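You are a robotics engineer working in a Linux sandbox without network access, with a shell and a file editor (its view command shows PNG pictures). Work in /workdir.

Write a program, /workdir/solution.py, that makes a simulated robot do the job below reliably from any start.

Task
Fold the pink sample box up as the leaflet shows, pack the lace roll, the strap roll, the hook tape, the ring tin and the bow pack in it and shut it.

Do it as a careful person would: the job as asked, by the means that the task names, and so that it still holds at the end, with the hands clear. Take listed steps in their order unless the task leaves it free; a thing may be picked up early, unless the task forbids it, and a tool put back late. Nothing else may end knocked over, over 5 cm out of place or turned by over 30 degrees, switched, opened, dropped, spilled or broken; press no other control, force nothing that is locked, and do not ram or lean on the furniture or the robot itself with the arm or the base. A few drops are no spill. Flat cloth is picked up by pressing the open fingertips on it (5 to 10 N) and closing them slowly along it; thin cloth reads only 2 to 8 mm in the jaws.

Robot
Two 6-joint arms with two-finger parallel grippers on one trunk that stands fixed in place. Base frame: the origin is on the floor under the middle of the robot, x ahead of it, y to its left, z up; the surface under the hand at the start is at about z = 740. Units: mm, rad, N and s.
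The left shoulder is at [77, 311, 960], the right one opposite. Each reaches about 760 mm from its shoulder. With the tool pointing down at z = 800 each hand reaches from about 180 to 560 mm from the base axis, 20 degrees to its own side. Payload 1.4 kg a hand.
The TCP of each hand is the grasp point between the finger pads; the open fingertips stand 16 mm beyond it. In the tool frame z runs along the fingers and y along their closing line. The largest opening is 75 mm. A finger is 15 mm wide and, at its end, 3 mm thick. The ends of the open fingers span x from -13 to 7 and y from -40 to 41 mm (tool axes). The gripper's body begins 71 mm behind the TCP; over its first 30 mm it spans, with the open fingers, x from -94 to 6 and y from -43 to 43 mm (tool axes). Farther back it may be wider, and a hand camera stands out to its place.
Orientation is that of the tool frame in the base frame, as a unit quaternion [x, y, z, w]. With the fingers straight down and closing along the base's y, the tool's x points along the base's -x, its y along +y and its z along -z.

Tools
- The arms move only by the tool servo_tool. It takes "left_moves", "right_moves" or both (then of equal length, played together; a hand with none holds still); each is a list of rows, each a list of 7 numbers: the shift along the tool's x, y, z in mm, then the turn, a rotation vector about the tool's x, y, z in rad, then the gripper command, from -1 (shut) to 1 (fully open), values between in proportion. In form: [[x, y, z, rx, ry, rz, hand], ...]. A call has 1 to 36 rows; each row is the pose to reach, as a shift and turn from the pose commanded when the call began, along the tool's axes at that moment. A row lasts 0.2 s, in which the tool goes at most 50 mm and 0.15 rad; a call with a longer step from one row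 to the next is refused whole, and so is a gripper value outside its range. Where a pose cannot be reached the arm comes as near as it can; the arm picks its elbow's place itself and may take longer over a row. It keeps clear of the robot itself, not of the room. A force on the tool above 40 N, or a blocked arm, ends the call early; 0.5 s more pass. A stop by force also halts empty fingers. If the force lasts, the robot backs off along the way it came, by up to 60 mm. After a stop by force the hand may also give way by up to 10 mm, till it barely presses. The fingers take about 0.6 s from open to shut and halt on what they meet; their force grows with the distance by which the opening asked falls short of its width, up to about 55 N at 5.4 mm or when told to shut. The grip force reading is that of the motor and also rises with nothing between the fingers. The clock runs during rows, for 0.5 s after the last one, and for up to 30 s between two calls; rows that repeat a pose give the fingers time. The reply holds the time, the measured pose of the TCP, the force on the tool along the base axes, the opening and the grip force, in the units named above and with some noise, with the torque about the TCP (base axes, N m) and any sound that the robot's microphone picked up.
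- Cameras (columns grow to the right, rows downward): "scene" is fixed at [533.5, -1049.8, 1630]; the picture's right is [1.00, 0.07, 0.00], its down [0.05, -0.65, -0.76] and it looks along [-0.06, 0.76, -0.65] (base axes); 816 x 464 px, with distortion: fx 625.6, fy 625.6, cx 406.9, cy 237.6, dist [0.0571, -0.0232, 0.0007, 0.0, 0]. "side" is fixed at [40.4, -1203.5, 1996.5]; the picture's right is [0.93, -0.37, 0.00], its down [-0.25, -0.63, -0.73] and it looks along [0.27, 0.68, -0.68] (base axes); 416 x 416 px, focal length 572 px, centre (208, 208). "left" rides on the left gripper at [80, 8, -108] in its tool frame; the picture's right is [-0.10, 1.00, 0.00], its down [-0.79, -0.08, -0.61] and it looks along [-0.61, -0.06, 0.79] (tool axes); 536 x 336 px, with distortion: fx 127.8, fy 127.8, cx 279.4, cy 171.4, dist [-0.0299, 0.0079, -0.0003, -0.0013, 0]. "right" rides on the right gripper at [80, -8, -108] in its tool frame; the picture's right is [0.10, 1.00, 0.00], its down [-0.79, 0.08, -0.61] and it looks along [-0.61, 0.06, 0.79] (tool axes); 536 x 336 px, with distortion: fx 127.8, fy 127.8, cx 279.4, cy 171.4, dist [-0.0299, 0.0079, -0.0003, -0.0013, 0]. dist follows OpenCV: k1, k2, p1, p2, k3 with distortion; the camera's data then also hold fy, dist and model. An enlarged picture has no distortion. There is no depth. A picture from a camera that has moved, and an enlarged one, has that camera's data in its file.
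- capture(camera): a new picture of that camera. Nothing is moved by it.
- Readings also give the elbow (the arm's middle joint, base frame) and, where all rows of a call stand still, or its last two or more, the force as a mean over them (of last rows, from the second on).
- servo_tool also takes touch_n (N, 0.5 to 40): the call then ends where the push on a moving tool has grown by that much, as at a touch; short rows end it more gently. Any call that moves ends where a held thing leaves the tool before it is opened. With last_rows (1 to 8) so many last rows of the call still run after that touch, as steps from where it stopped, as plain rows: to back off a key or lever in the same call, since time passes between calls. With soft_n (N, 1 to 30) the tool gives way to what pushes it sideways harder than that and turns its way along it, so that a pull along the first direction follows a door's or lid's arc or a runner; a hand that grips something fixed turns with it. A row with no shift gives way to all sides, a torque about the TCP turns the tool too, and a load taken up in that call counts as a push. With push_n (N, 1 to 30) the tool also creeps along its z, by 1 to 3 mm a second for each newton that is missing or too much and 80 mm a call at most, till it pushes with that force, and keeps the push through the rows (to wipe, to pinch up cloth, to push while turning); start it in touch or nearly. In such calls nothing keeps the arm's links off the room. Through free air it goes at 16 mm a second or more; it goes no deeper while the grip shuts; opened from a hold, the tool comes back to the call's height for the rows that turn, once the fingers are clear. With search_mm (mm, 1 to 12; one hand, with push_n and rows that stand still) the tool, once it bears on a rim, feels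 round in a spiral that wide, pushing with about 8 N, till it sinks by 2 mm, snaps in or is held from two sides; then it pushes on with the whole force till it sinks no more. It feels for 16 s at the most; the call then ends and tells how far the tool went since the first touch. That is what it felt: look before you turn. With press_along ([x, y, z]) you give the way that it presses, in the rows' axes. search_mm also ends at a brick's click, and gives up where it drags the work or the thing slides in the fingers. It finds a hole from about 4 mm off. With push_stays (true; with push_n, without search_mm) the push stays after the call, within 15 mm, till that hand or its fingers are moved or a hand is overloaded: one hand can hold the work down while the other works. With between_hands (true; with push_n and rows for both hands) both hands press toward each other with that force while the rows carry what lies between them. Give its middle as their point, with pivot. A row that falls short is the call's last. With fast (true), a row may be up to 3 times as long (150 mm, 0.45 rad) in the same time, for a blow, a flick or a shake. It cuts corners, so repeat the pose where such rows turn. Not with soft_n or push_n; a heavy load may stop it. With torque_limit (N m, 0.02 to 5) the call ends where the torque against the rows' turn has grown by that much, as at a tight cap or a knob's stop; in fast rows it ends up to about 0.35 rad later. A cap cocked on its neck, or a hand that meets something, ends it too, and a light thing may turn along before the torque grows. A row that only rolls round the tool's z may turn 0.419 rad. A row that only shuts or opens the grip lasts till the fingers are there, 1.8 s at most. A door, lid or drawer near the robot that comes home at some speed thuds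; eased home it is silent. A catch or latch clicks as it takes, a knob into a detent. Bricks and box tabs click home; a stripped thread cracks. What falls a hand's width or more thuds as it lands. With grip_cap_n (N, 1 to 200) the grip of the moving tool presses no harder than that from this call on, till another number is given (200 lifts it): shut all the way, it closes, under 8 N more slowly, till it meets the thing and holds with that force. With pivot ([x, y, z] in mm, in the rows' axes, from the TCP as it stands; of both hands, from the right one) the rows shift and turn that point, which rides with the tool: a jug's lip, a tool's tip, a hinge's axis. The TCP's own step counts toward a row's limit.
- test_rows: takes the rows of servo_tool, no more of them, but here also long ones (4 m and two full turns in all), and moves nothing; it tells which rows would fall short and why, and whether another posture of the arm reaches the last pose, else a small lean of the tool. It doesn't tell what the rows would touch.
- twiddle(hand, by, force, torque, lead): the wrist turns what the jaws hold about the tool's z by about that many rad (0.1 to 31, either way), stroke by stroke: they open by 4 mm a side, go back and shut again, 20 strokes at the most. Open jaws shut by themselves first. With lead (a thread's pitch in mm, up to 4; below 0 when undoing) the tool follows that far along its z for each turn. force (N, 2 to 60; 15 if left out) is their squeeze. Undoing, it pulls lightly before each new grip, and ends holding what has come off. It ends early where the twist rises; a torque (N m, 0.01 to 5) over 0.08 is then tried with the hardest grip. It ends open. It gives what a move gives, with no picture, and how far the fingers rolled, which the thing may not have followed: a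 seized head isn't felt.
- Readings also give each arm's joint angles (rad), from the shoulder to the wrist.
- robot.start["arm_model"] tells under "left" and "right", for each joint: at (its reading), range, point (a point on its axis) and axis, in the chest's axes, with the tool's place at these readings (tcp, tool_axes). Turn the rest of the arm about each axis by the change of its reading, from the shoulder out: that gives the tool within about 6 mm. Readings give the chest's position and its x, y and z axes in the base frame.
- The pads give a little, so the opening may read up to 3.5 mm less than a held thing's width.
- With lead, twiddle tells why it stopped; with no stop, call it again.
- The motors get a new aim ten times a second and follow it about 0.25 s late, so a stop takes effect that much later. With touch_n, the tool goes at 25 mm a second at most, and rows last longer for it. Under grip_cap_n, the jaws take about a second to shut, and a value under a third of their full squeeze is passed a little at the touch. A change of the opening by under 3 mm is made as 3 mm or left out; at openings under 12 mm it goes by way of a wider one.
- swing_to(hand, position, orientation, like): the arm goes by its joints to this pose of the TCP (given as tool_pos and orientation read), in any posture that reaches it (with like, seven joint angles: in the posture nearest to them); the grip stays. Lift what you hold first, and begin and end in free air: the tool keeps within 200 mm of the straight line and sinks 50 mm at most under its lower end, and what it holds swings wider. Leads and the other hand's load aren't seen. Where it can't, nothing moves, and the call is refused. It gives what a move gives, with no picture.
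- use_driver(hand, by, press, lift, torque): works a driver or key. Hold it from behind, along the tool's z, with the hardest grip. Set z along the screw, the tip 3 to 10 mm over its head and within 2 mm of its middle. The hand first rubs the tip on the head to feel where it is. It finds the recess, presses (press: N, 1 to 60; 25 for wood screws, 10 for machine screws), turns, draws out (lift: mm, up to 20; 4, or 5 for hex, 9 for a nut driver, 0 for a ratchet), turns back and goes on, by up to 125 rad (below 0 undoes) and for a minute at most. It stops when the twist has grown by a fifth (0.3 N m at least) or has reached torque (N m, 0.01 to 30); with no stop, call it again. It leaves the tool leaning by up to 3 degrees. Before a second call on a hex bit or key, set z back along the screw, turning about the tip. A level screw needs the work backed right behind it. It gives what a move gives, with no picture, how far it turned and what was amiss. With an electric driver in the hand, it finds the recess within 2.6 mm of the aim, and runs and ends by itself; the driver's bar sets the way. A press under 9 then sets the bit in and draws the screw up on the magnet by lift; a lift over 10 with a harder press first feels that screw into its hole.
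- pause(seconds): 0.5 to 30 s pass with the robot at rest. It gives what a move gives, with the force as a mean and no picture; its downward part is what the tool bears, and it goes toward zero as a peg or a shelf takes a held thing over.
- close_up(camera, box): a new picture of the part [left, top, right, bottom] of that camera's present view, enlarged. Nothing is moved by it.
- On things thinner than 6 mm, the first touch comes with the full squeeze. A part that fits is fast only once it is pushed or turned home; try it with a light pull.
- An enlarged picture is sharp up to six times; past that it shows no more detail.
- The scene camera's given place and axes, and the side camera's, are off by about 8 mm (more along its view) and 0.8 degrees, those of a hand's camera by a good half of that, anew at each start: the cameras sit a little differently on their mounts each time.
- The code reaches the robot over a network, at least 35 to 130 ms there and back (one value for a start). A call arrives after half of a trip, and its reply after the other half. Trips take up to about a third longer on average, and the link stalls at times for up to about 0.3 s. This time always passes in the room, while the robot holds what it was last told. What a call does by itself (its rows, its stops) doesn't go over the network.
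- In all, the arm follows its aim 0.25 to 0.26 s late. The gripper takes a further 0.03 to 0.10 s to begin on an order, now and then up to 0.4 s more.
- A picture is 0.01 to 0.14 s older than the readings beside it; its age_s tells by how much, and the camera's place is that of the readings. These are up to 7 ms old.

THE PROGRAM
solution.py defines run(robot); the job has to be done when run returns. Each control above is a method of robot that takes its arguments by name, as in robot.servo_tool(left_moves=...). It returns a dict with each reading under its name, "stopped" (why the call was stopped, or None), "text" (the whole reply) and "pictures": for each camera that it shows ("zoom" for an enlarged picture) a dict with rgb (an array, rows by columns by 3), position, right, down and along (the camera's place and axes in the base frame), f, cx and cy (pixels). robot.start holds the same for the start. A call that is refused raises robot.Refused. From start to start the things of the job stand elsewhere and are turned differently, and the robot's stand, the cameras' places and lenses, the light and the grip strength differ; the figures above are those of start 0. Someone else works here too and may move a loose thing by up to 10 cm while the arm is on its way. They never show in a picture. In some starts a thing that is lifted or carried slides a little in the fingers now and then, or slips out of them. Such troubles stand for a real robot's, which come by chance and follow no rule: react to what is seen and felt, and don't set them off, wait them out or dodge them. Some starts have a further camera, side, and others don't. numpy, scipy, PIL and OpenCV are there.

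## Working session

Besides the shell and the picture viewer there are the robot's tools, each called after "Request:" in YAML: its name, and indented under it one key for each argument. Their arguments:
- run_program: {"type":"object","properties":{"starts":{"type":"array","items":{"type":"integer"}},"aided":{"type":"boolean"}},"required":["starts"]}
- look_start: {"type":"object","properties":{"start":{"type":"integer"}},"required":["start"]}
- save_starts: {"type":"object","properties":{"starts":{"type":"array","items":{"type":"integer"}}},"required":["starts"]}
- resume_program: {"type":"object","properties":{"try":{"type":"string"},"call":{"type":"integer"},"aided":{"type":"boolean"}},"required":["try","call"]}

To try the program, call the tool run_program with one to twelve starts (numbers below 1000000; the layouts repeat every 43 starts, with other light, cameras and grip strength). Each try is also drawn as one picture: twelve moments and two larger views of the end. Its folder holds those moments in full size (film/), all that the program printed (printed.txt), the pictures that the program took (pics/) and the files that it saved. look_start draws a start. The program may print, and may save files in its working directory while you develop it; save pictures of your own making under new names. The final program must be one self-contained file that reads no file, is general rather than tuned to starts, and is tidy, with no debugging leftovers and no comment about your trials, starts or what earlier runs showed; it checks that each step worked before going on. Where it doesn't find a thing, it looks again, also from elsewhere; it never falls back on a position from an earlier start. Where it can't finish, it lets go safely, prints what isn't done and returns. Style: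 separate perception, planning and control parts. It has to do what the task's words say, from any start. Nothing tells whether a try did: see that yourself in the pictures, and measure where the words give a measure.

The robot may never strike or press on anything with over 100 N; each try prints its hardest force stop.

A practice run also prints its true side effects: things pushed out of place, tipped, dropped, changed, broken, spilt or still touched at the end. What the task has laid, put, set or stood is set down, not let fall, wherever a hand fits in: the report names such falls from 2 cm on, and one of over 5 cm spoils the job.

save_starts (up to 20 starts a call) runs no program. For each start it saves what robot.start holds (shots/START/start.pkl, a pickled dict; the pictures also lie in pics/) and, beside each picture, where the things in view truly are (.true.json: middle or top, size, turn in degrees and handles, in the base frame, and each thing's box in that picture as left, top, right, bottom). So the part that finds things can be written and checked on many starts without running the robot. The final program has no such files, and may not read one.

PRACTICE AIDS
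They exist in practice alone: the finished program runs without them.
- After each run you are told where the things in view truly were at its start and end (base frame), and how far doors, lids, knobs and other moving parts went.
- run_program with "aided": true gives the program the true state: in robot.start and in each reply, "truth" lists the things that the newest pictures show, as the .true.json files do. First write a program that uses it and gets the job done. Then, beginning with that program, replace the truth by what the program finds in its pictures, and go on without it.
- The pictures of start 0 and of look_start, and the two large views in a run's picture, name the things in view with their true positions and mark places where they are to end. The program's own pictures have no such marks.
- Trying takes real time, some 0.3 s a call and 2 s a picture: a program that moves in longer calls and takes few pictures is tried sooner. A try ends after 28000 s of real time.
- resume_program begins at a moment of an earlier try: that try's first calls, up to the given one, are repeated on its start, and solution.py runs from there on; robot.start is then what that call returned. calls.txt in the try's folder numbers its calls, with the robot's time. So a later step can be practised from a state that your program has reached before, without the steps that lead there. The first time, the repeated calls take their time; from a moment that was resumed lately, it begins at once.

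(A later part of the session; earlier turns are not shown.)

```bash
cd /workdir; cat n/f_skills.py
```

```text
# ---------------------------------------------------------------------------
# Control: the skills, each a planned move carried out under the eyes
# ---------------------------------------------------------------------------

def displacement(first, second):
    """How far the box's corners lie apart at two places."""
    return length(Carton(first).corners("base") - Carton(second).corners("base")).max()


class Skills:
    def __init__(self, rig, eyes, planner):
        self.rig, self.eyes, self.planner, self.room = rig, eyes, planner, eyes.room

    @property
    def carton(self):
        return self.eyes.carton or Carton(level(430, 60, self.room.height, 0))

    # -- getting about and looking --

    def rise(self, arm, height=85):
        self.rig.shift(arm, 12 * Z, step=18)
        self.rig.move({arm: [Aim(arm.pose_at(self.planner.raised(arm, arm.aim.tool, height)))]})

    def travel(self, arm, aim, load=None):
        """Up and across, to over an aim."""
        way, cost = self.planner.route(arm, aim.tool, self.carton, load)
        if cost > 3 * UNFIT:
            raise Trouble("no clear way for the %s arm" % arm.side)
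        arm.bias[:] = 0
        if np.abs(way[0] - arm.q).max() > 0.03:
            self.rig.move({arm: [Aim(arm.pose_at(way[0]))]})
        self.rig.move({arm: [Aim(arm.pose_at(q), aim.width) for q in way[1:]]}, step=38 if load is None else 28, swing=True, hold=1)

    def go(self, arm, tool):
        if length(arm.aim.tool[:3, 3] - tool[:3, 3]) > 20 or length(rotvec(arm.aim.tool[:3, :3].T @ tool[:3, :3])) > 0.1:
            self.travel(arm, Aim(tool, 75))
            if length(arm.aim.tool[:3, 3] - tool[:3, 3]) > 20:
                self.rig.move({arm: [Aim(tool)]}, hold=1)

    def park(self, arm):
        self.go(arm, parking(arm))

    def look(self, arm, drift=3):
        """Bring the belief about the box up to date, from where the hand is."""
        eyes = self.eyes
        if not (eyes.track(eyes.shoot(arm, edge_points(self.carton)), drift) or eyes.track(eyes.shoot(arm), 3 * drift)):
            raise Trouble("the box is not as expected")
        return self.carton

    def approach(self, arm, aim_for, tolerance=1.5):
        """Go over a pose that is tied to the box, make sure that the box is still there, and go down to it."""
        before = self.carton
        self.travel(arm, aim_for(before))
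        carton = self.look(arm)
        if displacement(before.place, carton.place) > 22:
            raise Trouble("the box has been moved")
        aim = aim_for(carton)
        self.rig.move({arm: [Aim(shifted(aim.tool, Z * (arm.aim.tool[2, 3] - aim.tool[2, 3]) * 0.9), aim.width), aim]}, step=25, hold=1)
        self.rig.settle(arm, tolerance)
        return carton

    def hold_down(self, hold):
        self.park(self.rig.other(hold.arm))
        carton = self.approach(hold.arm, lambda carton: hold.aim(carton, 8), 2)
        self.rig.move({hold.arm: [hold.aim(carton), hold.aim(carton, 0, True)]}, step=10, hold=1)
        return carton

    def let_go(self):
        """Take both hands off the card."""
        for arm in self.rig.arms:
            for action in (lambda: self.rig.grip(arm, min(75, arm.width + 22), hold=2), lambda: self.rise(arm)):
                with contextlib.suppress(Trouble):
                    action()

    # -- folding with one hand --

    def stroke(self, grip, dip, peak):
        """Pinch a panel's edge, tilt the hand about the standing finger and let the jaws close, up to this fold at most."""
        rig, arm, carton, press = self.rig, grip.arm, self.carton, grip.press
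        rest = grip.rest(carton)
        inset, tilt = grip.inset(rest), grip.TILT if rest > 8 else 27
        least = grip.opening(inset, peak)

        def stand(tilt, width, press=press, ask=None, height=0):
            return grip.stand(carton, tilt, inset, height, width, press, ask)

        rig.move({arm: [stand(-dip, 75, 0, 75, 6 + dip)]}, step=15, hold=1)
        rig.settle(arm)
        rig.move({arm: [stand(-dip, 75, 0), stand(-dip, 75)]}, step=10, hold=1)
        rig.move({arm: [stand(-dip, grip.span(rest, 0), ask=least - 1.5)]}, hold=4, grip_cap_n=(11 + (rest > 24)) * grip.effort)
        slack = arm.width - grip.span(rest, 0)
        if slack < -12 and rest < 25:
            tilt = 0
        else:
            rig.move({arm: [stand(t, max(least, grip.span(rest, t) + slack)) for t in np.linspace(0, tilt, 8)]}, step=12, turn=0.08)
            if rest > 14:
                rig.move({arm: [stand(tilt, arm.width)]}, step=8, hold=5)
        reached = tilt > 0 and arm.width < least + 2
        rig.move({arm: [stand(tilt, 75, ask=75)] * 3}, step=8)
        rig.move({arm: [stand(tilt, 75, 0), stand(tilt - 4, 75, 0, height=8), stand(0, 75, 0, height=30)]}, step=22, turn=0.1, hold=1)
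        self.eyes.expect([{panel: (rest + more) / len(grip.panels) for panel in grip.panels} for more in (20, 0, 35, 50)], 8)
        self.look(arm, 6)
        return reached

    def raise_panel(self, grip, enough, peak):
        """Bend a panel up from the table, stroke by stroke, until it stays at this angle."""
        arm, misses = grip.arm, 0
        self.park(self.rig.other(arm))
        start = self.approach(arm, lambda carton: grip.stand(carton, 0, grip.inset(grip.rest(carton)), 30, 75, ask=75), 3)
        while grip.rest(self.carton) < enough and misses < 3 and displacement(start.place, self.carton.place) < 35:
            before = grip.rest(self.carton)
            if self.stroke(grip, 3 + 2 * misses * (before < 8), peak):
                peak += np.clip((enough + 3 - grip.rest(self.carton)) / 0.66, 0, 12)
            misses += grip.rest(self.carton) < before + 4
        self.rise(arm)

    def overfold(self, grip, wanted):
        """Press a standing panel so far over that it springs back to this angle."""
        rig, arm, tilt, peak = self.rig, grip.arm, grip.TILT, peak_for(wanted) + 4
        self.park(rig.other(arm))
        self.approach(arm, lambda carton: grip.stand(carton, 10, grip.inset(grip.rest(carton)), 45, 75, ask=75), 3)
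        for _ in range(3):
            carton = self.carton
            inset = grip.inset(grip.rest(carton))

            def stand(tilt, width, press=grip.press, short=0, height=0):
                return grip.stand(carton, tilt, inset, height, width, press, width - short)

            flush, tilts = grip.opening(inset, 90 + tilt), np.linspace(10, tilt, 7)
            rig.move({arm: [stand(10, 75, 0, height=6)]}, step=15, hold=1)
            rig.settle(arm)
            rig.move({arm: [stand(10, 75, 0), stand(10, 75)]}, step=10, hold=1)
            rig.move({arm: list(map(stand, tilts, np.linspace(70, flush, 7)))}, step=8, turn=0.06, grip_cap_n=30)
            widths = np.linspace(flush, grip.opening(inset, peak), 4)[1:]
            rig.move({arm: [stand(tilt, width, short=2) for width in np.repeat(widths, 2)]}, step=8, hold=16)
            rig.move({arm: list(map(stand, tilts[::-1], np.linspace(32, 75, 7)))}, step=8, turn=0.08)
            rig.move({arm: [stand(10, 75, 0), stand(10, 75, 0, height=35)]}, step=20, hold=1)
            self.eyes.expect([{grip.name: wanted - less} for less in (0, 14)], 8)
            rest = grip.rest(self.look(arm, 6))
            if rest > wanted - 2:
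                break
            peak += min(8, (wanted - rest) / 0.66)
        self.rise(arm)

    def clasp(self, arm, aim, squeeze):
        """Go down over a standing panel and take it between the fingers."""
        self.rig.move({arm: [aim]}, step=15, hold=1)
        self.rig.grip(arm, 0, hold=3, grip_cap_n=squeeze)
        if not 1 < arm.width < 16:
            raise Trouble("the fingers have missed the card")

    def bend_back(self, clasp):
        """Take some of the set out of a fold."""
        rig, arm, name = self.rig, clasp.arm, clasp.grip.name
        self.park(rig.other(arm))
        carton = self.approach(arm, lambda carton: clasp.aim(carton, 45, 30))
        rest, far = carton.folds[name], clasp.ends[-1].folds[name]
        self.clasp(arm, clasp.aim(carton), 20)
        self.eyes.expect([{name: rest - less} for less in (10, 0, 22)], 8)
        rig.move({arm: [clasp.aim(carton.folded({name: angle})) for angle in np.linspace(rest, far, 6)]}, step=10, hold=3)
        rig.move({arm: [clasp.aim(carton.folded({name: far + 25}))]}, step=10)
        rig.grip(arm, 25, hold=2)
        rig.shift(arm, -40 * arm.aim.tool[:3, 2], step=20)
        self.rise(arm)
        self.look(arm, 6)

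    # -- moving the box --

    def draw(self, clasp):
        """Draw the box along by a standing wall."""
        rig, arm = self.rig, clasp.arm
        self.park(rig.other(arm))
        carton = self.approach(arm, lambda carton: clasp.aim(carton, 45, 32))
        self.clasp(arm, clasp.aim(carton), 20)
        sweep = self.planner.sweep(carton, clasp.ends[-1].place)
        rig.move({arm: [clasp.aim(state) for state in sweep]}, step=12, turn=0.06, hold=2)
        self.eyes.believe(sweep[-1])
        rig.grip(arm, 28, hold=2)
        self.rise(arm)
        self.look(arm, 9)

    def drag(self, hold):
        """Drag the flat blank along under the fingertips."""
        arm, carton = hold.arm, self.hold_down(hold)
        aim = hold.aim(carton.placed(hold.places[-1]), 0, True)
        aim.force = aim.force + 0.35 * hold.press * unit(hold.places[-1][:3, 3] - carton.place[:3, 3] + 1e-6)
        self.rig.move({arm: [aim]}, step=10, hold=2)
        self.rig.move({arm: [Aim(arm.true(), force=-Z * hold.press)]}, step=15, hold=1)
        self.eyes.believe(carton.placed(shifted(carton.place, (arm.true() - hold.aim(carton).tool)[:3, 3] * [1, 1, 0])))
        self.rise(arm)
        self.look(arm, 12)

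    # -- folding with two hands --

    def fold_ear(self, roll, hold):
        rig, arm, side = self.rig, roll.arm, PANELS[roll.name].parent
        self.hold_down(hold)
        carton = self.approach(arm, lambda carton: roll.aim(carton, roll.first, 45, 40))
        self.clasp(arm, roll.aim(carton, roll.first), 20)
        self.eyes.expect([{roll.name: angle, side: carton.folds[side]} for angle in (85, 65, 45)], [8, 3])
        rig.move({arm: [roll.aim(carton, angle) for angle in np.linspace(roll.first, roll.last, 8)]}, step=10, hold=15)
        rig.move({arm: [roll.aim(carton, angle) for angle in (135, 115, 100, 90)]}, step=12)
        rig.grip(arm, 20, hold=2)
        self.rise(arm)
        self.rise(hold.arm)
        self.look(arm, 6)

    def lock_front(self, roll, hold):
        """Stand the front wall up, roll its strip over the ears and seat its tabs in the base."""
        rig, arm, clicks = self.rig, roll.arm, self.rig.clicks
        self.hold_down(hold)
        carton = self.approach(arm, lambda carton: shifted_aim(roll.aim(carton, roll.LIFT[0]), 8 * Z), 0.8)
        ears = {name: 90 for name in roll.PANELS[3:]}
        self.eyes.expect([{**dict(zip(roll.PANELS, angles)), **ears} for angles in ((90, 90, 90), (50, 50, 50), (50, 25, 25))], 6)
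        rig.move({arm: [roll.aim(carton, step) for step in roll.LIFT + roll.ROLL[:1]]}, step=8, hold=2)
        self.rise(hold.arm)
        self.park(hold.arm)
        for step in roll.ROLL[1:]:
            rig.move({arm: [roll.aim(carton, step)]}, step=8)
        for squeeze in (25, 40, 200):
            if arm.width > 14:
                rig.move({arm: [roll.aim(carton, (12, 10, 0, 15, 0, 1), 0)]}, step=8, hold=4, grip_cap_n=squeeze)
        if not 5 < arm.width < 14:
            raise Trouble("the inner wall has not gone home")
        for squeeze in (10, 12, 14, 16):
            rig.move({arm: [roll.aim(carton, (8, 12, 0, 10, 0, 0), 28)] * 2 + [roll.aim(carton, (17, 32, 0, 28, 0, 0))]}, step=15, hold=1)
            rig.grip(arm, 0, hold=4, grip_cap_n=squeeze)
            rig.move({arm: [roll.aim(carton, (8, 12, 0, 10, 0, 22), 0)]}, step=8, hold=3)
            if rig.clicks >= clicks + 2:
                break
        rig.move({arm: [roll.aim(carton, (8, 8, 0, 10, 0, 0), 0), roll.aim(carton, (17, 8, 0, 28, 0, 0))]}, step=15, hold=1)
        rig.move({arm: [roll.aim(carton, (17, 75, 0, 28, 0, 0))]}, step=20, hold=1)
        carton = self.look(arm, 6)
        rig.move({arm: [roll.aim(carton, (3, 58, 0, 0, 0, 0))]}, step=15, hold=3, grip_cap_n=10)
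        rig.settle(arm)
        rig.move({arm: [roll.aim(carton, (3, 48, 0, 0, 0, press)) for press in (0, 22)]}, step=8, hold=3)
        self.rise(arm)
        self.look(arm)

    def crease_lid(self, lift, hold):
        """Lift the lid by a wing, so far that it stays off the table."""
        rig, arm = self.rig, lift.arm
        self.hold_down(hold)
        carton = self.approach(arm, lambda carton: shifted_aim(lift.aim(carton, 0, 30), 45 * Z))
        self.clasp(arm, lift.aim(carton, 0), 10)
        self.eyes.expect([{"back wall": angle, "lid": angle / 6} for angle in (15, 6, 24)], [5, 3])
        rig.move({arm: [lift.aim(carton, angle) for angle in np.linspace(0, lift.TOP, 7)]}, step=18, hold=8)
        rig.move({arm: [lift.aim(carton, angle) for angle in np.linspace(lift.TOP, 18, 5)]}, step=22)
        rig.grip(arm, 25, hold=2)
        rig.shift(arm, -35 * arm.aim.tool[:3, 2], step=20)
        self.rise(hold.arm)
        self.look(arm, 6)

    def lift_lid(self, push):
        """Push the lid up from where it rests, through the move's steps."""
        arm, steps = push.arm, push.from_rest(self.carton)
        carton = self.approach(arm, lambda carton: shifted_aim(push.aim(carton, steps[0]), 25 * carton.place[:3, 1]), 3)
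        self.rig.move({arm: [push.aim(carton, step) for step in steps]}, step=14, hold=2)
        return carton

    def stand_lid(self, push, hold):
        """Push the back wall upright and let it sink back to where it rests."""
        rig, arm = self.rig, push.arm
        self.hold_down(hold)
        carton = self.lift_lid(push)
        self.eyes.expect([{"back wall": angle, "lid": angle / 6} for angle in (45, 33, 20, 57)], [6, 5])
        rig.wait(5)
        rig.move({arm: [push.aim(carton, step) for step in push.RAISE[:2:-1]]}, step=20)
        rig.shift(arm, 40 * carton.place[:3, 1], step=20)
        self.rise(hold.arm)
        self.look(hold.arm, 6)

    def shut_lid(self, push, tuck):
        """One hand brings the lid over and down; the other holds the box, then tucks the flap in."""
        rig, arm, other = self.rig, push.arm, tuck.arm
        self.hold_down(tuck)
        carton = self.lift_lid(push)
        flap, inward = carton.folds["lid flap"], carton.place[:3, 1]
        self.eyes.expect([{"back wall": wall, "lid": lid, "lid flap": angle}
                          for wall, lid, angle in ((90, 90, 88), (90, 80, 88), (52, 52, flap), (52, 30, flap))], [4, 5, 6])
        rig.move({arm: [push.stance(carton, 58, 4, 2), push.stance(carton, 60, 11, 2)]}, step=6, hold=2)
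        rig.move({other: [tuck.aim(carton), shifted_aim(tuck.aim(carton), 4 * Z - 30 * inward), tuck.push(carton, 69, flap, 0, 15)]},
                 step=15, hold=1)
        rig.settle(other)
        rig.move({arm: [push.stance(carton, 69, 11, 1.5)]}, step=6, turn=0.05, hold=2)
        for lid, angle, press in ((69, flap, 11), (69, 75, 12), (69, 90, 13), (69, 100, 14), (73, 100, 14), (78, 100, 14)):
            force = 0.08 * (angle - flap)
            rig.move({other: [tuck.push(carton, lid, angle, force)], arm: [push.stance(carton, lid, press, 1.5 + 0.2 * force)]},
                     step=6, hold=2)
        rig.move({other: [tuck.push(carton, 78, 90), shifted_aim(tuck.push(carton, 76, 90), -25 * inward)],
                  arm: [push.stance(carton, 81, 22)] * 2}, step=12)
        for lid, press in ((96, 22), (91, 8), (91, 3), (91, 0)):
            rig.move({arm: [push.stance(carton, lid, press)]}, step=8, hold=4)
        self.rise(arm, 130)
        self.rise(other, 130)
        rig.wait(3)
        self.look(other, 6)

    # -- picking and placing --

    def refind(self, arm, thing, reach):
        """From over a thing: where it lies now."""
        score, place = self.eyes.spot(self.eyes.shoot(arm, thing.corners()), thing, reach)
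        if score < 0.5:
            raise Trouble("the %s is not where it should be" % thing.name)
        thing.place = place

    def transfer(self, pick, put):
        """Pick a thing up and set it down elsewhere; a place in the box goes along with the box."""
        rig, arm, thing = self.rig, pick.arm, pick.thing
        self.park(rig.other(arm))
        self.travel(arm, pick.aim(ask=pick.width))
        rig.move({arm: [pick.aim(60)]}, hold=1)
        self.refind(arm, thing, 12)
        rig.move({arm: [pick.aim(32, place=thing.place)]}, step=20, hold=1)
        rig.settle(arm, 1.2)
        rig.move({arm: [pick.aim(place=thing.place)]}, step=12, hold=1)
        rig.grip(arm, 0, hold=4, grip_cap_n=14)
        if abs(arm.width - pick.span + 1) > 5:
            raise Trouble("the fingers have missed the " + thing.name)
        held, origin, target = inverse(arm.aim.tool) @ thing.place, thing.place, put.place
        try:
            self.travel(arm, put.aim(), thing)
            thing.place, before = arm.aim.tool @ held, self.carton.place
            if lies_inside(self.carton, thing):
                target = self.look(arm).place @ inverse(before) @ target
                if displacement(before, self.carton.place) > 22:
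                    raise Trouble("the box has been moved")
        except Trouble:
            if arm.width > pick.span - 8:
                thing.place = arm.aim.tool @ held
                self.travel(arm, pick.aim(place=origin), thing)
                self.set_down(pick, origin)
            raise
        self.set_down(put, target)

    def set_down(self, grasp, place):
        rig, arm, thing = self.rig, grasp.arm, grasp.thing
        height = arm.aim.tool[2, 3] - grasp.aim(place=place).tool[2, 3]
        rig.move({arm: [grasp.aim(height, place=place), grasp.aim(min(height, 34), place=place)]}, step=18, hold=1)
        rig.settle(arm, 1.5)
        rig.move({arm: [grasp.aim(-1, place=place)]}, step=10, hold=2)
        if arm.width < grasp.span - 8:
            raise Trouble("the %s has slipped" % thing.name)
        rig.grip(arm, grasp.span + 9, hold=3)
        rig.move({arm: [grasp.aim(30, place=place), grasp.aim(70, place=place)]}, step=16, hold=1)
        rig.grip(arm, 75, hold=2)
        thing.place = place
        self.refind(arm, thing, 15)
```

```bash
cd /workdir; cat n/a_geom.py n/b_model.py
```

```text
"""Folds a die-cut sample box, packs five things in it and shuts its lid.

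Parts: geometry, models, perception, control, planning, and the job that uses them.
Lengths are in mm and forces in N; folds and hand tilts are in degrees, other angles in rad.
"""
import contextlib
import copy
import functools
import itertools

import cv2
import numpy as np
from scipy.optimize import least_squares
from scipy.spatial.transform import Rotation

# ---------------------------------------------------------------------------
# Geometry (poses are 4 x 4 matrices)
# ---------------------------------------------------------------------------

DEG = np.pi / 180
X, Y, Z = np.eye(3)


class Trouble(Exception):
    """A step did not come out as it should."""


def length(v):
    return np.linalg.norm(v, axis=-1)


def unit(v):
    v = np.asarray(v, float)
    return v / length(v)[..., None]


def cross(a, b):
    return np.array([a[1] * b[2] - a[2] * b[1], a[2] * b[0] - a[0] * b[2], a[0] * b[1] - a[1] * b[0]])


def rot(vector):
    return cv2.Rodrigues(np.asarray(vector, float))[0]


def rotvec(matrix):
    return Rotation.from_matrix(matrix).as_rotvec()


def pose(rotation, position):
    T = np.eye(4)
    T[:3, :3], T[:3, 3] = rotation, position
    return T


def twist(x):
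    """The pose for a rotation vector followed by a shift."""
    return pose(rot(x[:3]), x[3:6])


def inverse(T):
    return pose(T[:3, :3].T, -T[:3, :3].T @ T[:3, 3])


def apply(T, points):
    return np.asarray(points, float) @ T[:3, :3].T + T[:3, 3]


def carry(T, points):
    """Like apply, for a stack of poses with a point each."""
    return np.einsum("...ij,...j->...i", T[..., :3, :3], points) + T[..., :3, 3]


def about(axis, point, angle):
    R = rot(np.asarray(axis, float) * angle)
    return pose(R, point - R @ point)


def shifted(T, shift):
    return pose(T[:3, :3], T[:3, 3] + shift)


def between(A, B, t):
    R = A[:3, :3] @ rot(t * rotvec(A[:3, :3].T @ B[:3, :3]))
    return pose(R, A[:3, 3] + t * (B[:3, 3] - A[:3, 3]))


def frame(z, x=None, y=None):
    """Axes with this z, and x or y as near as can be to the one given."""
    z = unit(z)
    if x is None:
        x = cross(y, z)
    x = unit(np.asarray(x, float) - z * np.dot(x, z))
    return np.stack([x, cross(z, x), z], 1)


def level(x, y, z, yaw):
    return pose(rot(Z * yaw), [x, y, z])


def heading(angle):
    return np.array([np.cos(angle), np.sin(angle), 0.0])


def yaw_of(T):
    return np.arctan2(T[1, 0], T[0, 0])


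def wrapped(angle):
    return (angle + np.pi) % (2 * np.pi) - np.pi


def sind(degrees):
    return np.sin(degrees * DEG)


def cosd(degrees):
    return np.cos(degrees * DEG)


# ---------------------------------------------------------------------------
# Models: arm, hand, carton, the things to pack, and the room
# ---------------------------------------------------------------------------

JOINTS = [0, 1, 3, 4, 5, 6]                                  # the six that move, of the seven read
STIFFNESS = np.array([80, 80, 80, 10, 10, 10.0])             # N m per rad
BACKLASH = np.array([2, 5.5, 3, 3, 3.5, 2]) * 1e-3
LINK_FLEX = np.radians([0, 0.05, 0.15, 0.7, 1.1, 0])         # rad per N m that the readings miss
LINK_MASSES = np.triu(np.tile([1.5, 1.0, 0.45, 0.4, 0.7], (6, 1)), -1)      # what each joint bears, kg
TIP = np.array([0, 0, 16.0])


class Kinematics:
    """One arm's chain. The methods take single values or stacks of them."""

    def __init__(self, start, side):
        model, chest = start["arm_model"][side], np.array(start["chest position"])
        self.at = np.array(model["at"])[JOINTS]
        self.range = np.array(model["range"])[JOINTS]
        self.points = np.array(model["point"])[JOINTS] + chest
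        self.axes = unit(np.array(model["axis"])[JOINTS])
        self.spins = np.array([about(a, p, np.pi / 2) - about(a, p, -np.pi / 2) for a, p in zip(self.axes, self.points)]) / 2
        self.tool = pose(Rotation.from_matrix(np.array(model["tool_axes"]).T).as_matrix(), np.array(model["tcp"]) + chest)
        T, p, a = self.chain(np.array([0, 0, 0, 0, np.pi / 2, 0]))
        forearm = p[3] - p[2]
        self.origin, self.shoulder = p[0], p[1] - p[0]
        self.links = length(p[2] - p[1]), np.hypot(forearm[0], forearm[2]), p[4][2] - p[3][2]
        self.crank = np.arctan2(forearm[0], forearm[2])
        self.wrist = apply(inverse(T), [p[3][0], p[3][1], p[4][2]])
        self.upright = T[:3, :3]
        self.signs = np.sign([a[0][2], a[4][0], a[5][2]])

    def chain(self, q):
        """The tool's pose, and a point on and the direction of each joint's axis."""
        angle = (q - self.at)[..., None, None]
        links = np.eye(4) + np.sin(angle) * self.spins + (1 - np.cos(angle)) * (self.spins @ self.spins)
        for j in range(1, 6):
            links[..., j, :, :] = links[..., j - 1, :, :] @ links[..., j, :, :]
        return links[..., 5, :, :] @ self.tool, carry(links, self.points), carry(links, self.axes) - links[..., :3, 3]

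    def forward(self, q):
        return self.chain(q)[0]

    def solve(self, T):
        """Joint angles for a tool pose, and their margin to the ends of travel (below 0: no reach)."""
        upper, fore, last = self.links
        wx, wy, wz = np.moveaxis(carry(T, self.wrist) - self.origin, -1, 0)
        yaw = np.arctan2(wy, wx)
        rx, ry, rz = np.moveaxis(T[..., :3, :3] @ self.upright.T, (-2, -1), (0, 1))
        ahead, aside = np.cos(yaw) * rx + np.sin(yaw) * ry, np.cos(yaw) * ry - np.sin(yaw) * rx
        pitch = np.arctan2(ahead[2], rz[2]) % (2 * np.pi)
        out = np.hypot(wx, wy) - self.shoulder[0] - last * np.sin(pitch)
        up = wz - self.shoulder[2] - last * np.cos(pitch)
        c = (out ** 2 + up ** 2 - upper ** 2 - fore ** 2) / (2 * upper * fore)
        bend = np.arccos(np.clip(c, -1, 1))
        lift = np.arctan2(out, up) - np.arctan2(fore * np.sin(bend), upper + fore * np.cos(bend))
        elbow = bend - self.crank
        q = np.stack([yaw * self.signs[0], lift, elbow, pitch - lift - elbow,
                      np.pi / 2 + np.arcsin(np.clip(-aside[2], -1, 1)) * self.signs[1],
                      np.arctan2(aside[0], aside[1]) * self.signs[2]], -1)
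        return q, np.minimum(self.margin(q), 4 * (0.97 - c))

    def margin(self, q):
        return np.minimum(q - self.range[:, 0], self.range[:, 1] - q).min(-1)

    def gravity(self, q):
        """Joint torques from the arm's own weight."""
        T, p, a = self.chain(q)
        centres = np.concatenate([(p[..., 1:3, :] + p[..., 2:4, :]) / 2, p[..., 3:5, :],
                                  carry(T, np.array([-44, 0, -100.0]))[..., None, :]], -2)
        levers = LINK_MASSES @ centres - LINK_MASSES.sum(1)[:, None] * p
        return -9.81e-3 * (a[..., 0] * levers[..., 1] - a[..., 1] * levers[..., 0])

    def balls(self, q, hand):
        """A hand's balls (x, y, z, radius), then those of the wrist and the links, in the base frame."""
        T, p, _ = self.chain(q)
        wrist = carry(T, self.wrist)
        spine = np.concatenate([p[..., 1:4, :], wrist[..., None, :]], -2)
        centres = np.concatenate([carry(T[..., None, :, :], hand[..., :3]), LINK_BALLS[:, :4] @ spine], -2)
        radii = np.r_[hand.reshape(-1, *hand.shape[-2:])[0, :, 3], LINK_BALLS[:, 4]]
        return np.concatenate([centres, np.broadcast_to(radii[:, None], centres.shape[:-1] + (1,))], -1)


def both_sides(balls):
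    return [(x, side * y, z, r) for x, y, z, r in balls for side in (1, -1)]


# Shares of shoulder, elbow, forearm's end and wrist in each ball's centre; its radius.
LINK_BALLS = np.array([(0, 0, 0, 1, 36), (0, 0, 0.5, 0.5, 40)] + [(0, t, 1 - t, 0, 42) for t in (0, 0.2, 0.4, 0.6, 0.8, 1)]
                      + [(t, 1 - t, 0, 0, 48) for t in (0.25, 0.5)])
FINGER_BALLS = np.array(both_sides([(x, 2, z, 2) for z in (14, 2, -12, -28, -46, -66) for x in (4, -5 - 0.74 * (14 - z))]
                                   + [(-20, 2, -46, 2), (1, 7, -28, 6), (0, 11, -46, 9)]))
HAND_CORE = [(-44, 0, -135, 34), (-44, 0, -178, 36), (84, 0, -108, 25), (50, 0, -135, 14), (15, 0, -138, 14)]
BODY_BALLS = np.array(both_sides([(-74, 23, -91, 20), (-44, 23, -91, 20), (-14, 23, -91, 20),
                                  (-70, 44, -118, 20), (-18, 44, -118, 20)]) + HAND_CORE, float)
# The wider envelope by which the robot keeps its hands apart.
GUARD_BALLS = np.array(both_sides([(8, 52, -5, 22), (-20, 45, -50, 16), (-88, 74, -132, 22), (-55, 78, -130, 20),
                                   (-22, 84, -130, 20), (-95, 28, -82, 16), (-20, 30, -92, 18)]) + HAND_CORE, float)


def hand_balls(width):
    """The fingers, this far open, and the gripper's body as balls in the tool frame."""
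    spread = np.r_[np.sign(FINGER_BALLS[:, 1]), np.zeros(len(BODY_BALLS))][:, None] * [0, 0.5, 0, 0]
    return np.vstack([FINGER_BALLS, BODY_BALLS]) + np.asarray(width, float)[..., None, None] * spread


CARD = 2.8
WALL = 47.0         # the height of a standing wall's top over the table


class Panel:
    """A convex piece of the blank, in the flat: its crease lies `at` from the base's middle, along `out`."""

    def __init__(self, parent, out, at, corners):
        self.parent, self.out = parent, np.array(out, float)
        self.crease = self.out * at + Z * CARD / 2
        self.axis = cross(self.out, Z)
        corners = np.array(corners, float)
        if cv2.contourArea(corners.astype(np.float32), True) < 0:
            corners = corners[::-1]
        self.corners = corners
        sides = np.roll(corners, -1, 0) - corners
        self.normals = unit(np.c_[sides[:, 1], -sides[:, 0]])
        self.offsets = np.sum(self.normals * corners, 1)
        reach = corners @ self.out[:2] - at
        self.depth = reach.max()
        self.edge = np.r_[corners[reach > self.depth - 1].mean(0), CARD / 2]      # the middle of its outer edge


def make_panels():
    """The blank. Its x points to the right side wall and its y from the front strip to the lid."""
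    def band(half, near, far, far_half=None):
        far_half = far_half or half
        return [(-half, near), (half, near), (far_half, far), (-far_half, far)]

    def mirrored(sign, corners):
        return [(sign * x, y) for x, y in corners]

    panels = {"base": Panel(None, Y, 0, band(101.5, -81.6, 81.6)),
              "front wall": Panel("base", -Y, 81.6, band(103.3, -81.6, -126.8)),
              "wall top": Panel("front wall", -Y, 126.8, band(98.8, -126.8, -133.3)),
              "inner wall": Panel("wall top", -Y, 133.3, band(98.8, -133.3, -176.5, 95.9)),
              "back wall": Panel("base", Y, 81.6, band(102.5, 81.6, 126.7)),
              "lid": Panel("back wall", Y, 126.7, band(98, 126.7, 279.6)),
              "lid flap": Panel("lid", Y, 279.6, band(92.4, 279.6, 316.3, 80.6))}
    for name, s in (("right", 1), ("left", -1)):
        panels[name + " side"] = Panel("base", s * X, 101.5, mirrored(
            s, [(101.5, -78.5), (146.5, -78.5), (146.5, 78.5), (101.5, 78.5)]))
        panels[name + " front ear"] = Panel(name + " side", -Y, 78.3, mirrored(
            s, [(104.3, -78.5), (104.3, -137.1), (134.5, -137.1), (144.6, -116.9), (144.6, -78.5)]))
        panels[name + " back ear"] = Panel(name + " side", Y, 78.3, mirrored(
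            s, [(104.3, 78.5), (144.6, 78.5), (144.6, 110.4), (134.6, 130.5), (104.3, 130.5)]))
        panels[name + " lid wing"] = Panel("lid", s * X, 97, mirrored(
            s, [(98, 132), (111, 138.1), (119.9, 148), (127.2, 159.6), (134.1, 173.4), (134.2, 258.5), (98, 272.8)]))
    return panels


PANELS = make_panels()
NAMES = list(PANELS)
# The panels' outlines as half planes (n, d), the same number for each.
OUTLINES = np.array([np.resize(np.c_[p.normals, p.offsets], (7, 3)) for p in PANELS.values()])


def outside(points):
    """How far points (..., panel, point, 2) lie outside their panels' outlines."""
    return np.max(OUTLINES[..., :2] @ np.swapaxes(points, -1, -2) - OUTLINES[..., 2:], -2)


@functools.lru_cache(512)
def folded_frames(angles):
    frames = []
    for panel, angle in zip(PANELS.values(), angles):
        parent = np.eye(4) if panel.parent is None else frames[NAMES.index(panel.parent)]
        frames.append(parent @ about(panel.axis, panel.crease, angle * DEG))
    return np.array(frames)


class Carton:
    """Where the box lies and how far each crease is folded."""

    def __init__(self, place, folds=None):
        self.place = place
        self.folds = {name: 0.0 for name in PANELS}
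        self.folds.update(folds or {})

    def folded(self, folds):
        return Carton(self.place, {**self.folds, **folds})

    def placed(self, place):
        return Carton(place, self.folds)

    def frames(self):
        """For each panel, the pose that takes its flat coordinates to the base frame."""
        return self.place @ folded_frames(tuple(self.folds.values()))

    def frame(self, name):
        return self.frames[NAMES.index(name)]

    def corners(self, name):
        corners = PANELS[name].corners
        return apply(self.frame(name), np.c_[corners, np.full(len(corners), CARD / 2)])


def card_gaps(frames, balls):
    """Distances (..., panel, ball) from balls to the panels."""
    local = (balls[..., None, :, :3] - frames[..., None, :3, 3]) @ frames[..., :3, :3]
    return np.hypot(np.maximum(outside(local[..., :2]), 0), local[..., 2] - CARD / 2) - balls[..., None, :, 3] - CARD / 2


class Thing:
    """Something to pack: a drum or a block that stands on the table."""

    def __init__(self, name, size, is_round):
        self.name, self.size, self.is_round = name, np.array(size, float), is_round
        self.height = self.size[2]
        self.radius = self.size[0] / 2 if is_round else length(self.size[:2]) / 2
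        self.place = None           # the middle of its underside
        self.packed = False

    def corners(self, place=None):
        """Points whose convex hull it is."""
        turns = np.arange(0, 360, 15)
        outline = np.c_[cosd(turns), sind(turns)] if self.is_round else np.array([(1, 1), (-1, 1), (-1, -1), (1, -1)])
        points = [(*point, z) for z in (0, self.height) for point in outline * self.size[:2] / 2]
        return apply(self.place if place is None else place, points)

    def gaps(self, balls, place=None):
        local = np.abs(apply(inverse(self.place if place is None else place), balls[..., :3]) - Z * self.height / 2)
        if self.is_round:
            beside = np.maximum(length(local[..., :2]) - self.radius, 0)
        else:
            beside = length(np.maximum(local[..., :2] - self.size[:2] / 2, 0))
        return np.hypot(beside, np.maximum(local[..., 2] - self.height / 2, 0)) - balls[..., 3]


class Room:
    """The table, the leaflet that leans on its stand at the back, and the things to pack."""

    LEAFLET_LEAN = 0.2

    def __init__(self):
        self.height = 740.0
        # Until they have been seen, the bounds of the free space are taken to be tight.
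        self.near_edge, self.ends = 0.0, (0.0, 0.0)
        self.leaflet_foot, self.leaflet_span = 560.0, (-400.0, 400.0)
        self.things = [Thing("lace roll", (54, 54, 24), True), Thing("strap roll", (52, 52, 18), True),
                       Thing("hook tape", (48, 48, 28), True), Thing("ring tin", (47, 47, 20), True),
                       Thing("bow pack", (60, 40, 22), False)]

    @property
    def loose_things(self):
        return [thing for thing in self.things if not thing.packed]

    def leaflet_gaps(self, balls):
        before = self.leaflet_foot + self.LEAFLET_LEAN * (balls[..., 2] - self.height) - balls[..., 0]
        beside = np.maximum(self.leaflet_span[0] - balls[..., 1], balls[..., 1] - self.leaflet_span[1])
        return np.maximum(before, beside) - balls[..., 3]

    def shelf_gaps(self, balls):
        """Past the table's ends there may be furniture."""
        return np.minimum(balls[..., 1] - self.ends[0] + 120, self.ends[1] + 20 - balls[..., 1]) - balls[..., 3]

    def thing_gaps(self, balls, spare=()):
        gaps = [thing.gaps(balls) for thing in self.things if thing.place is not None and thing not in spare]
        return np.min(gaps + [np.full(balls.shape[:-1], np.inf)], 0)
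```

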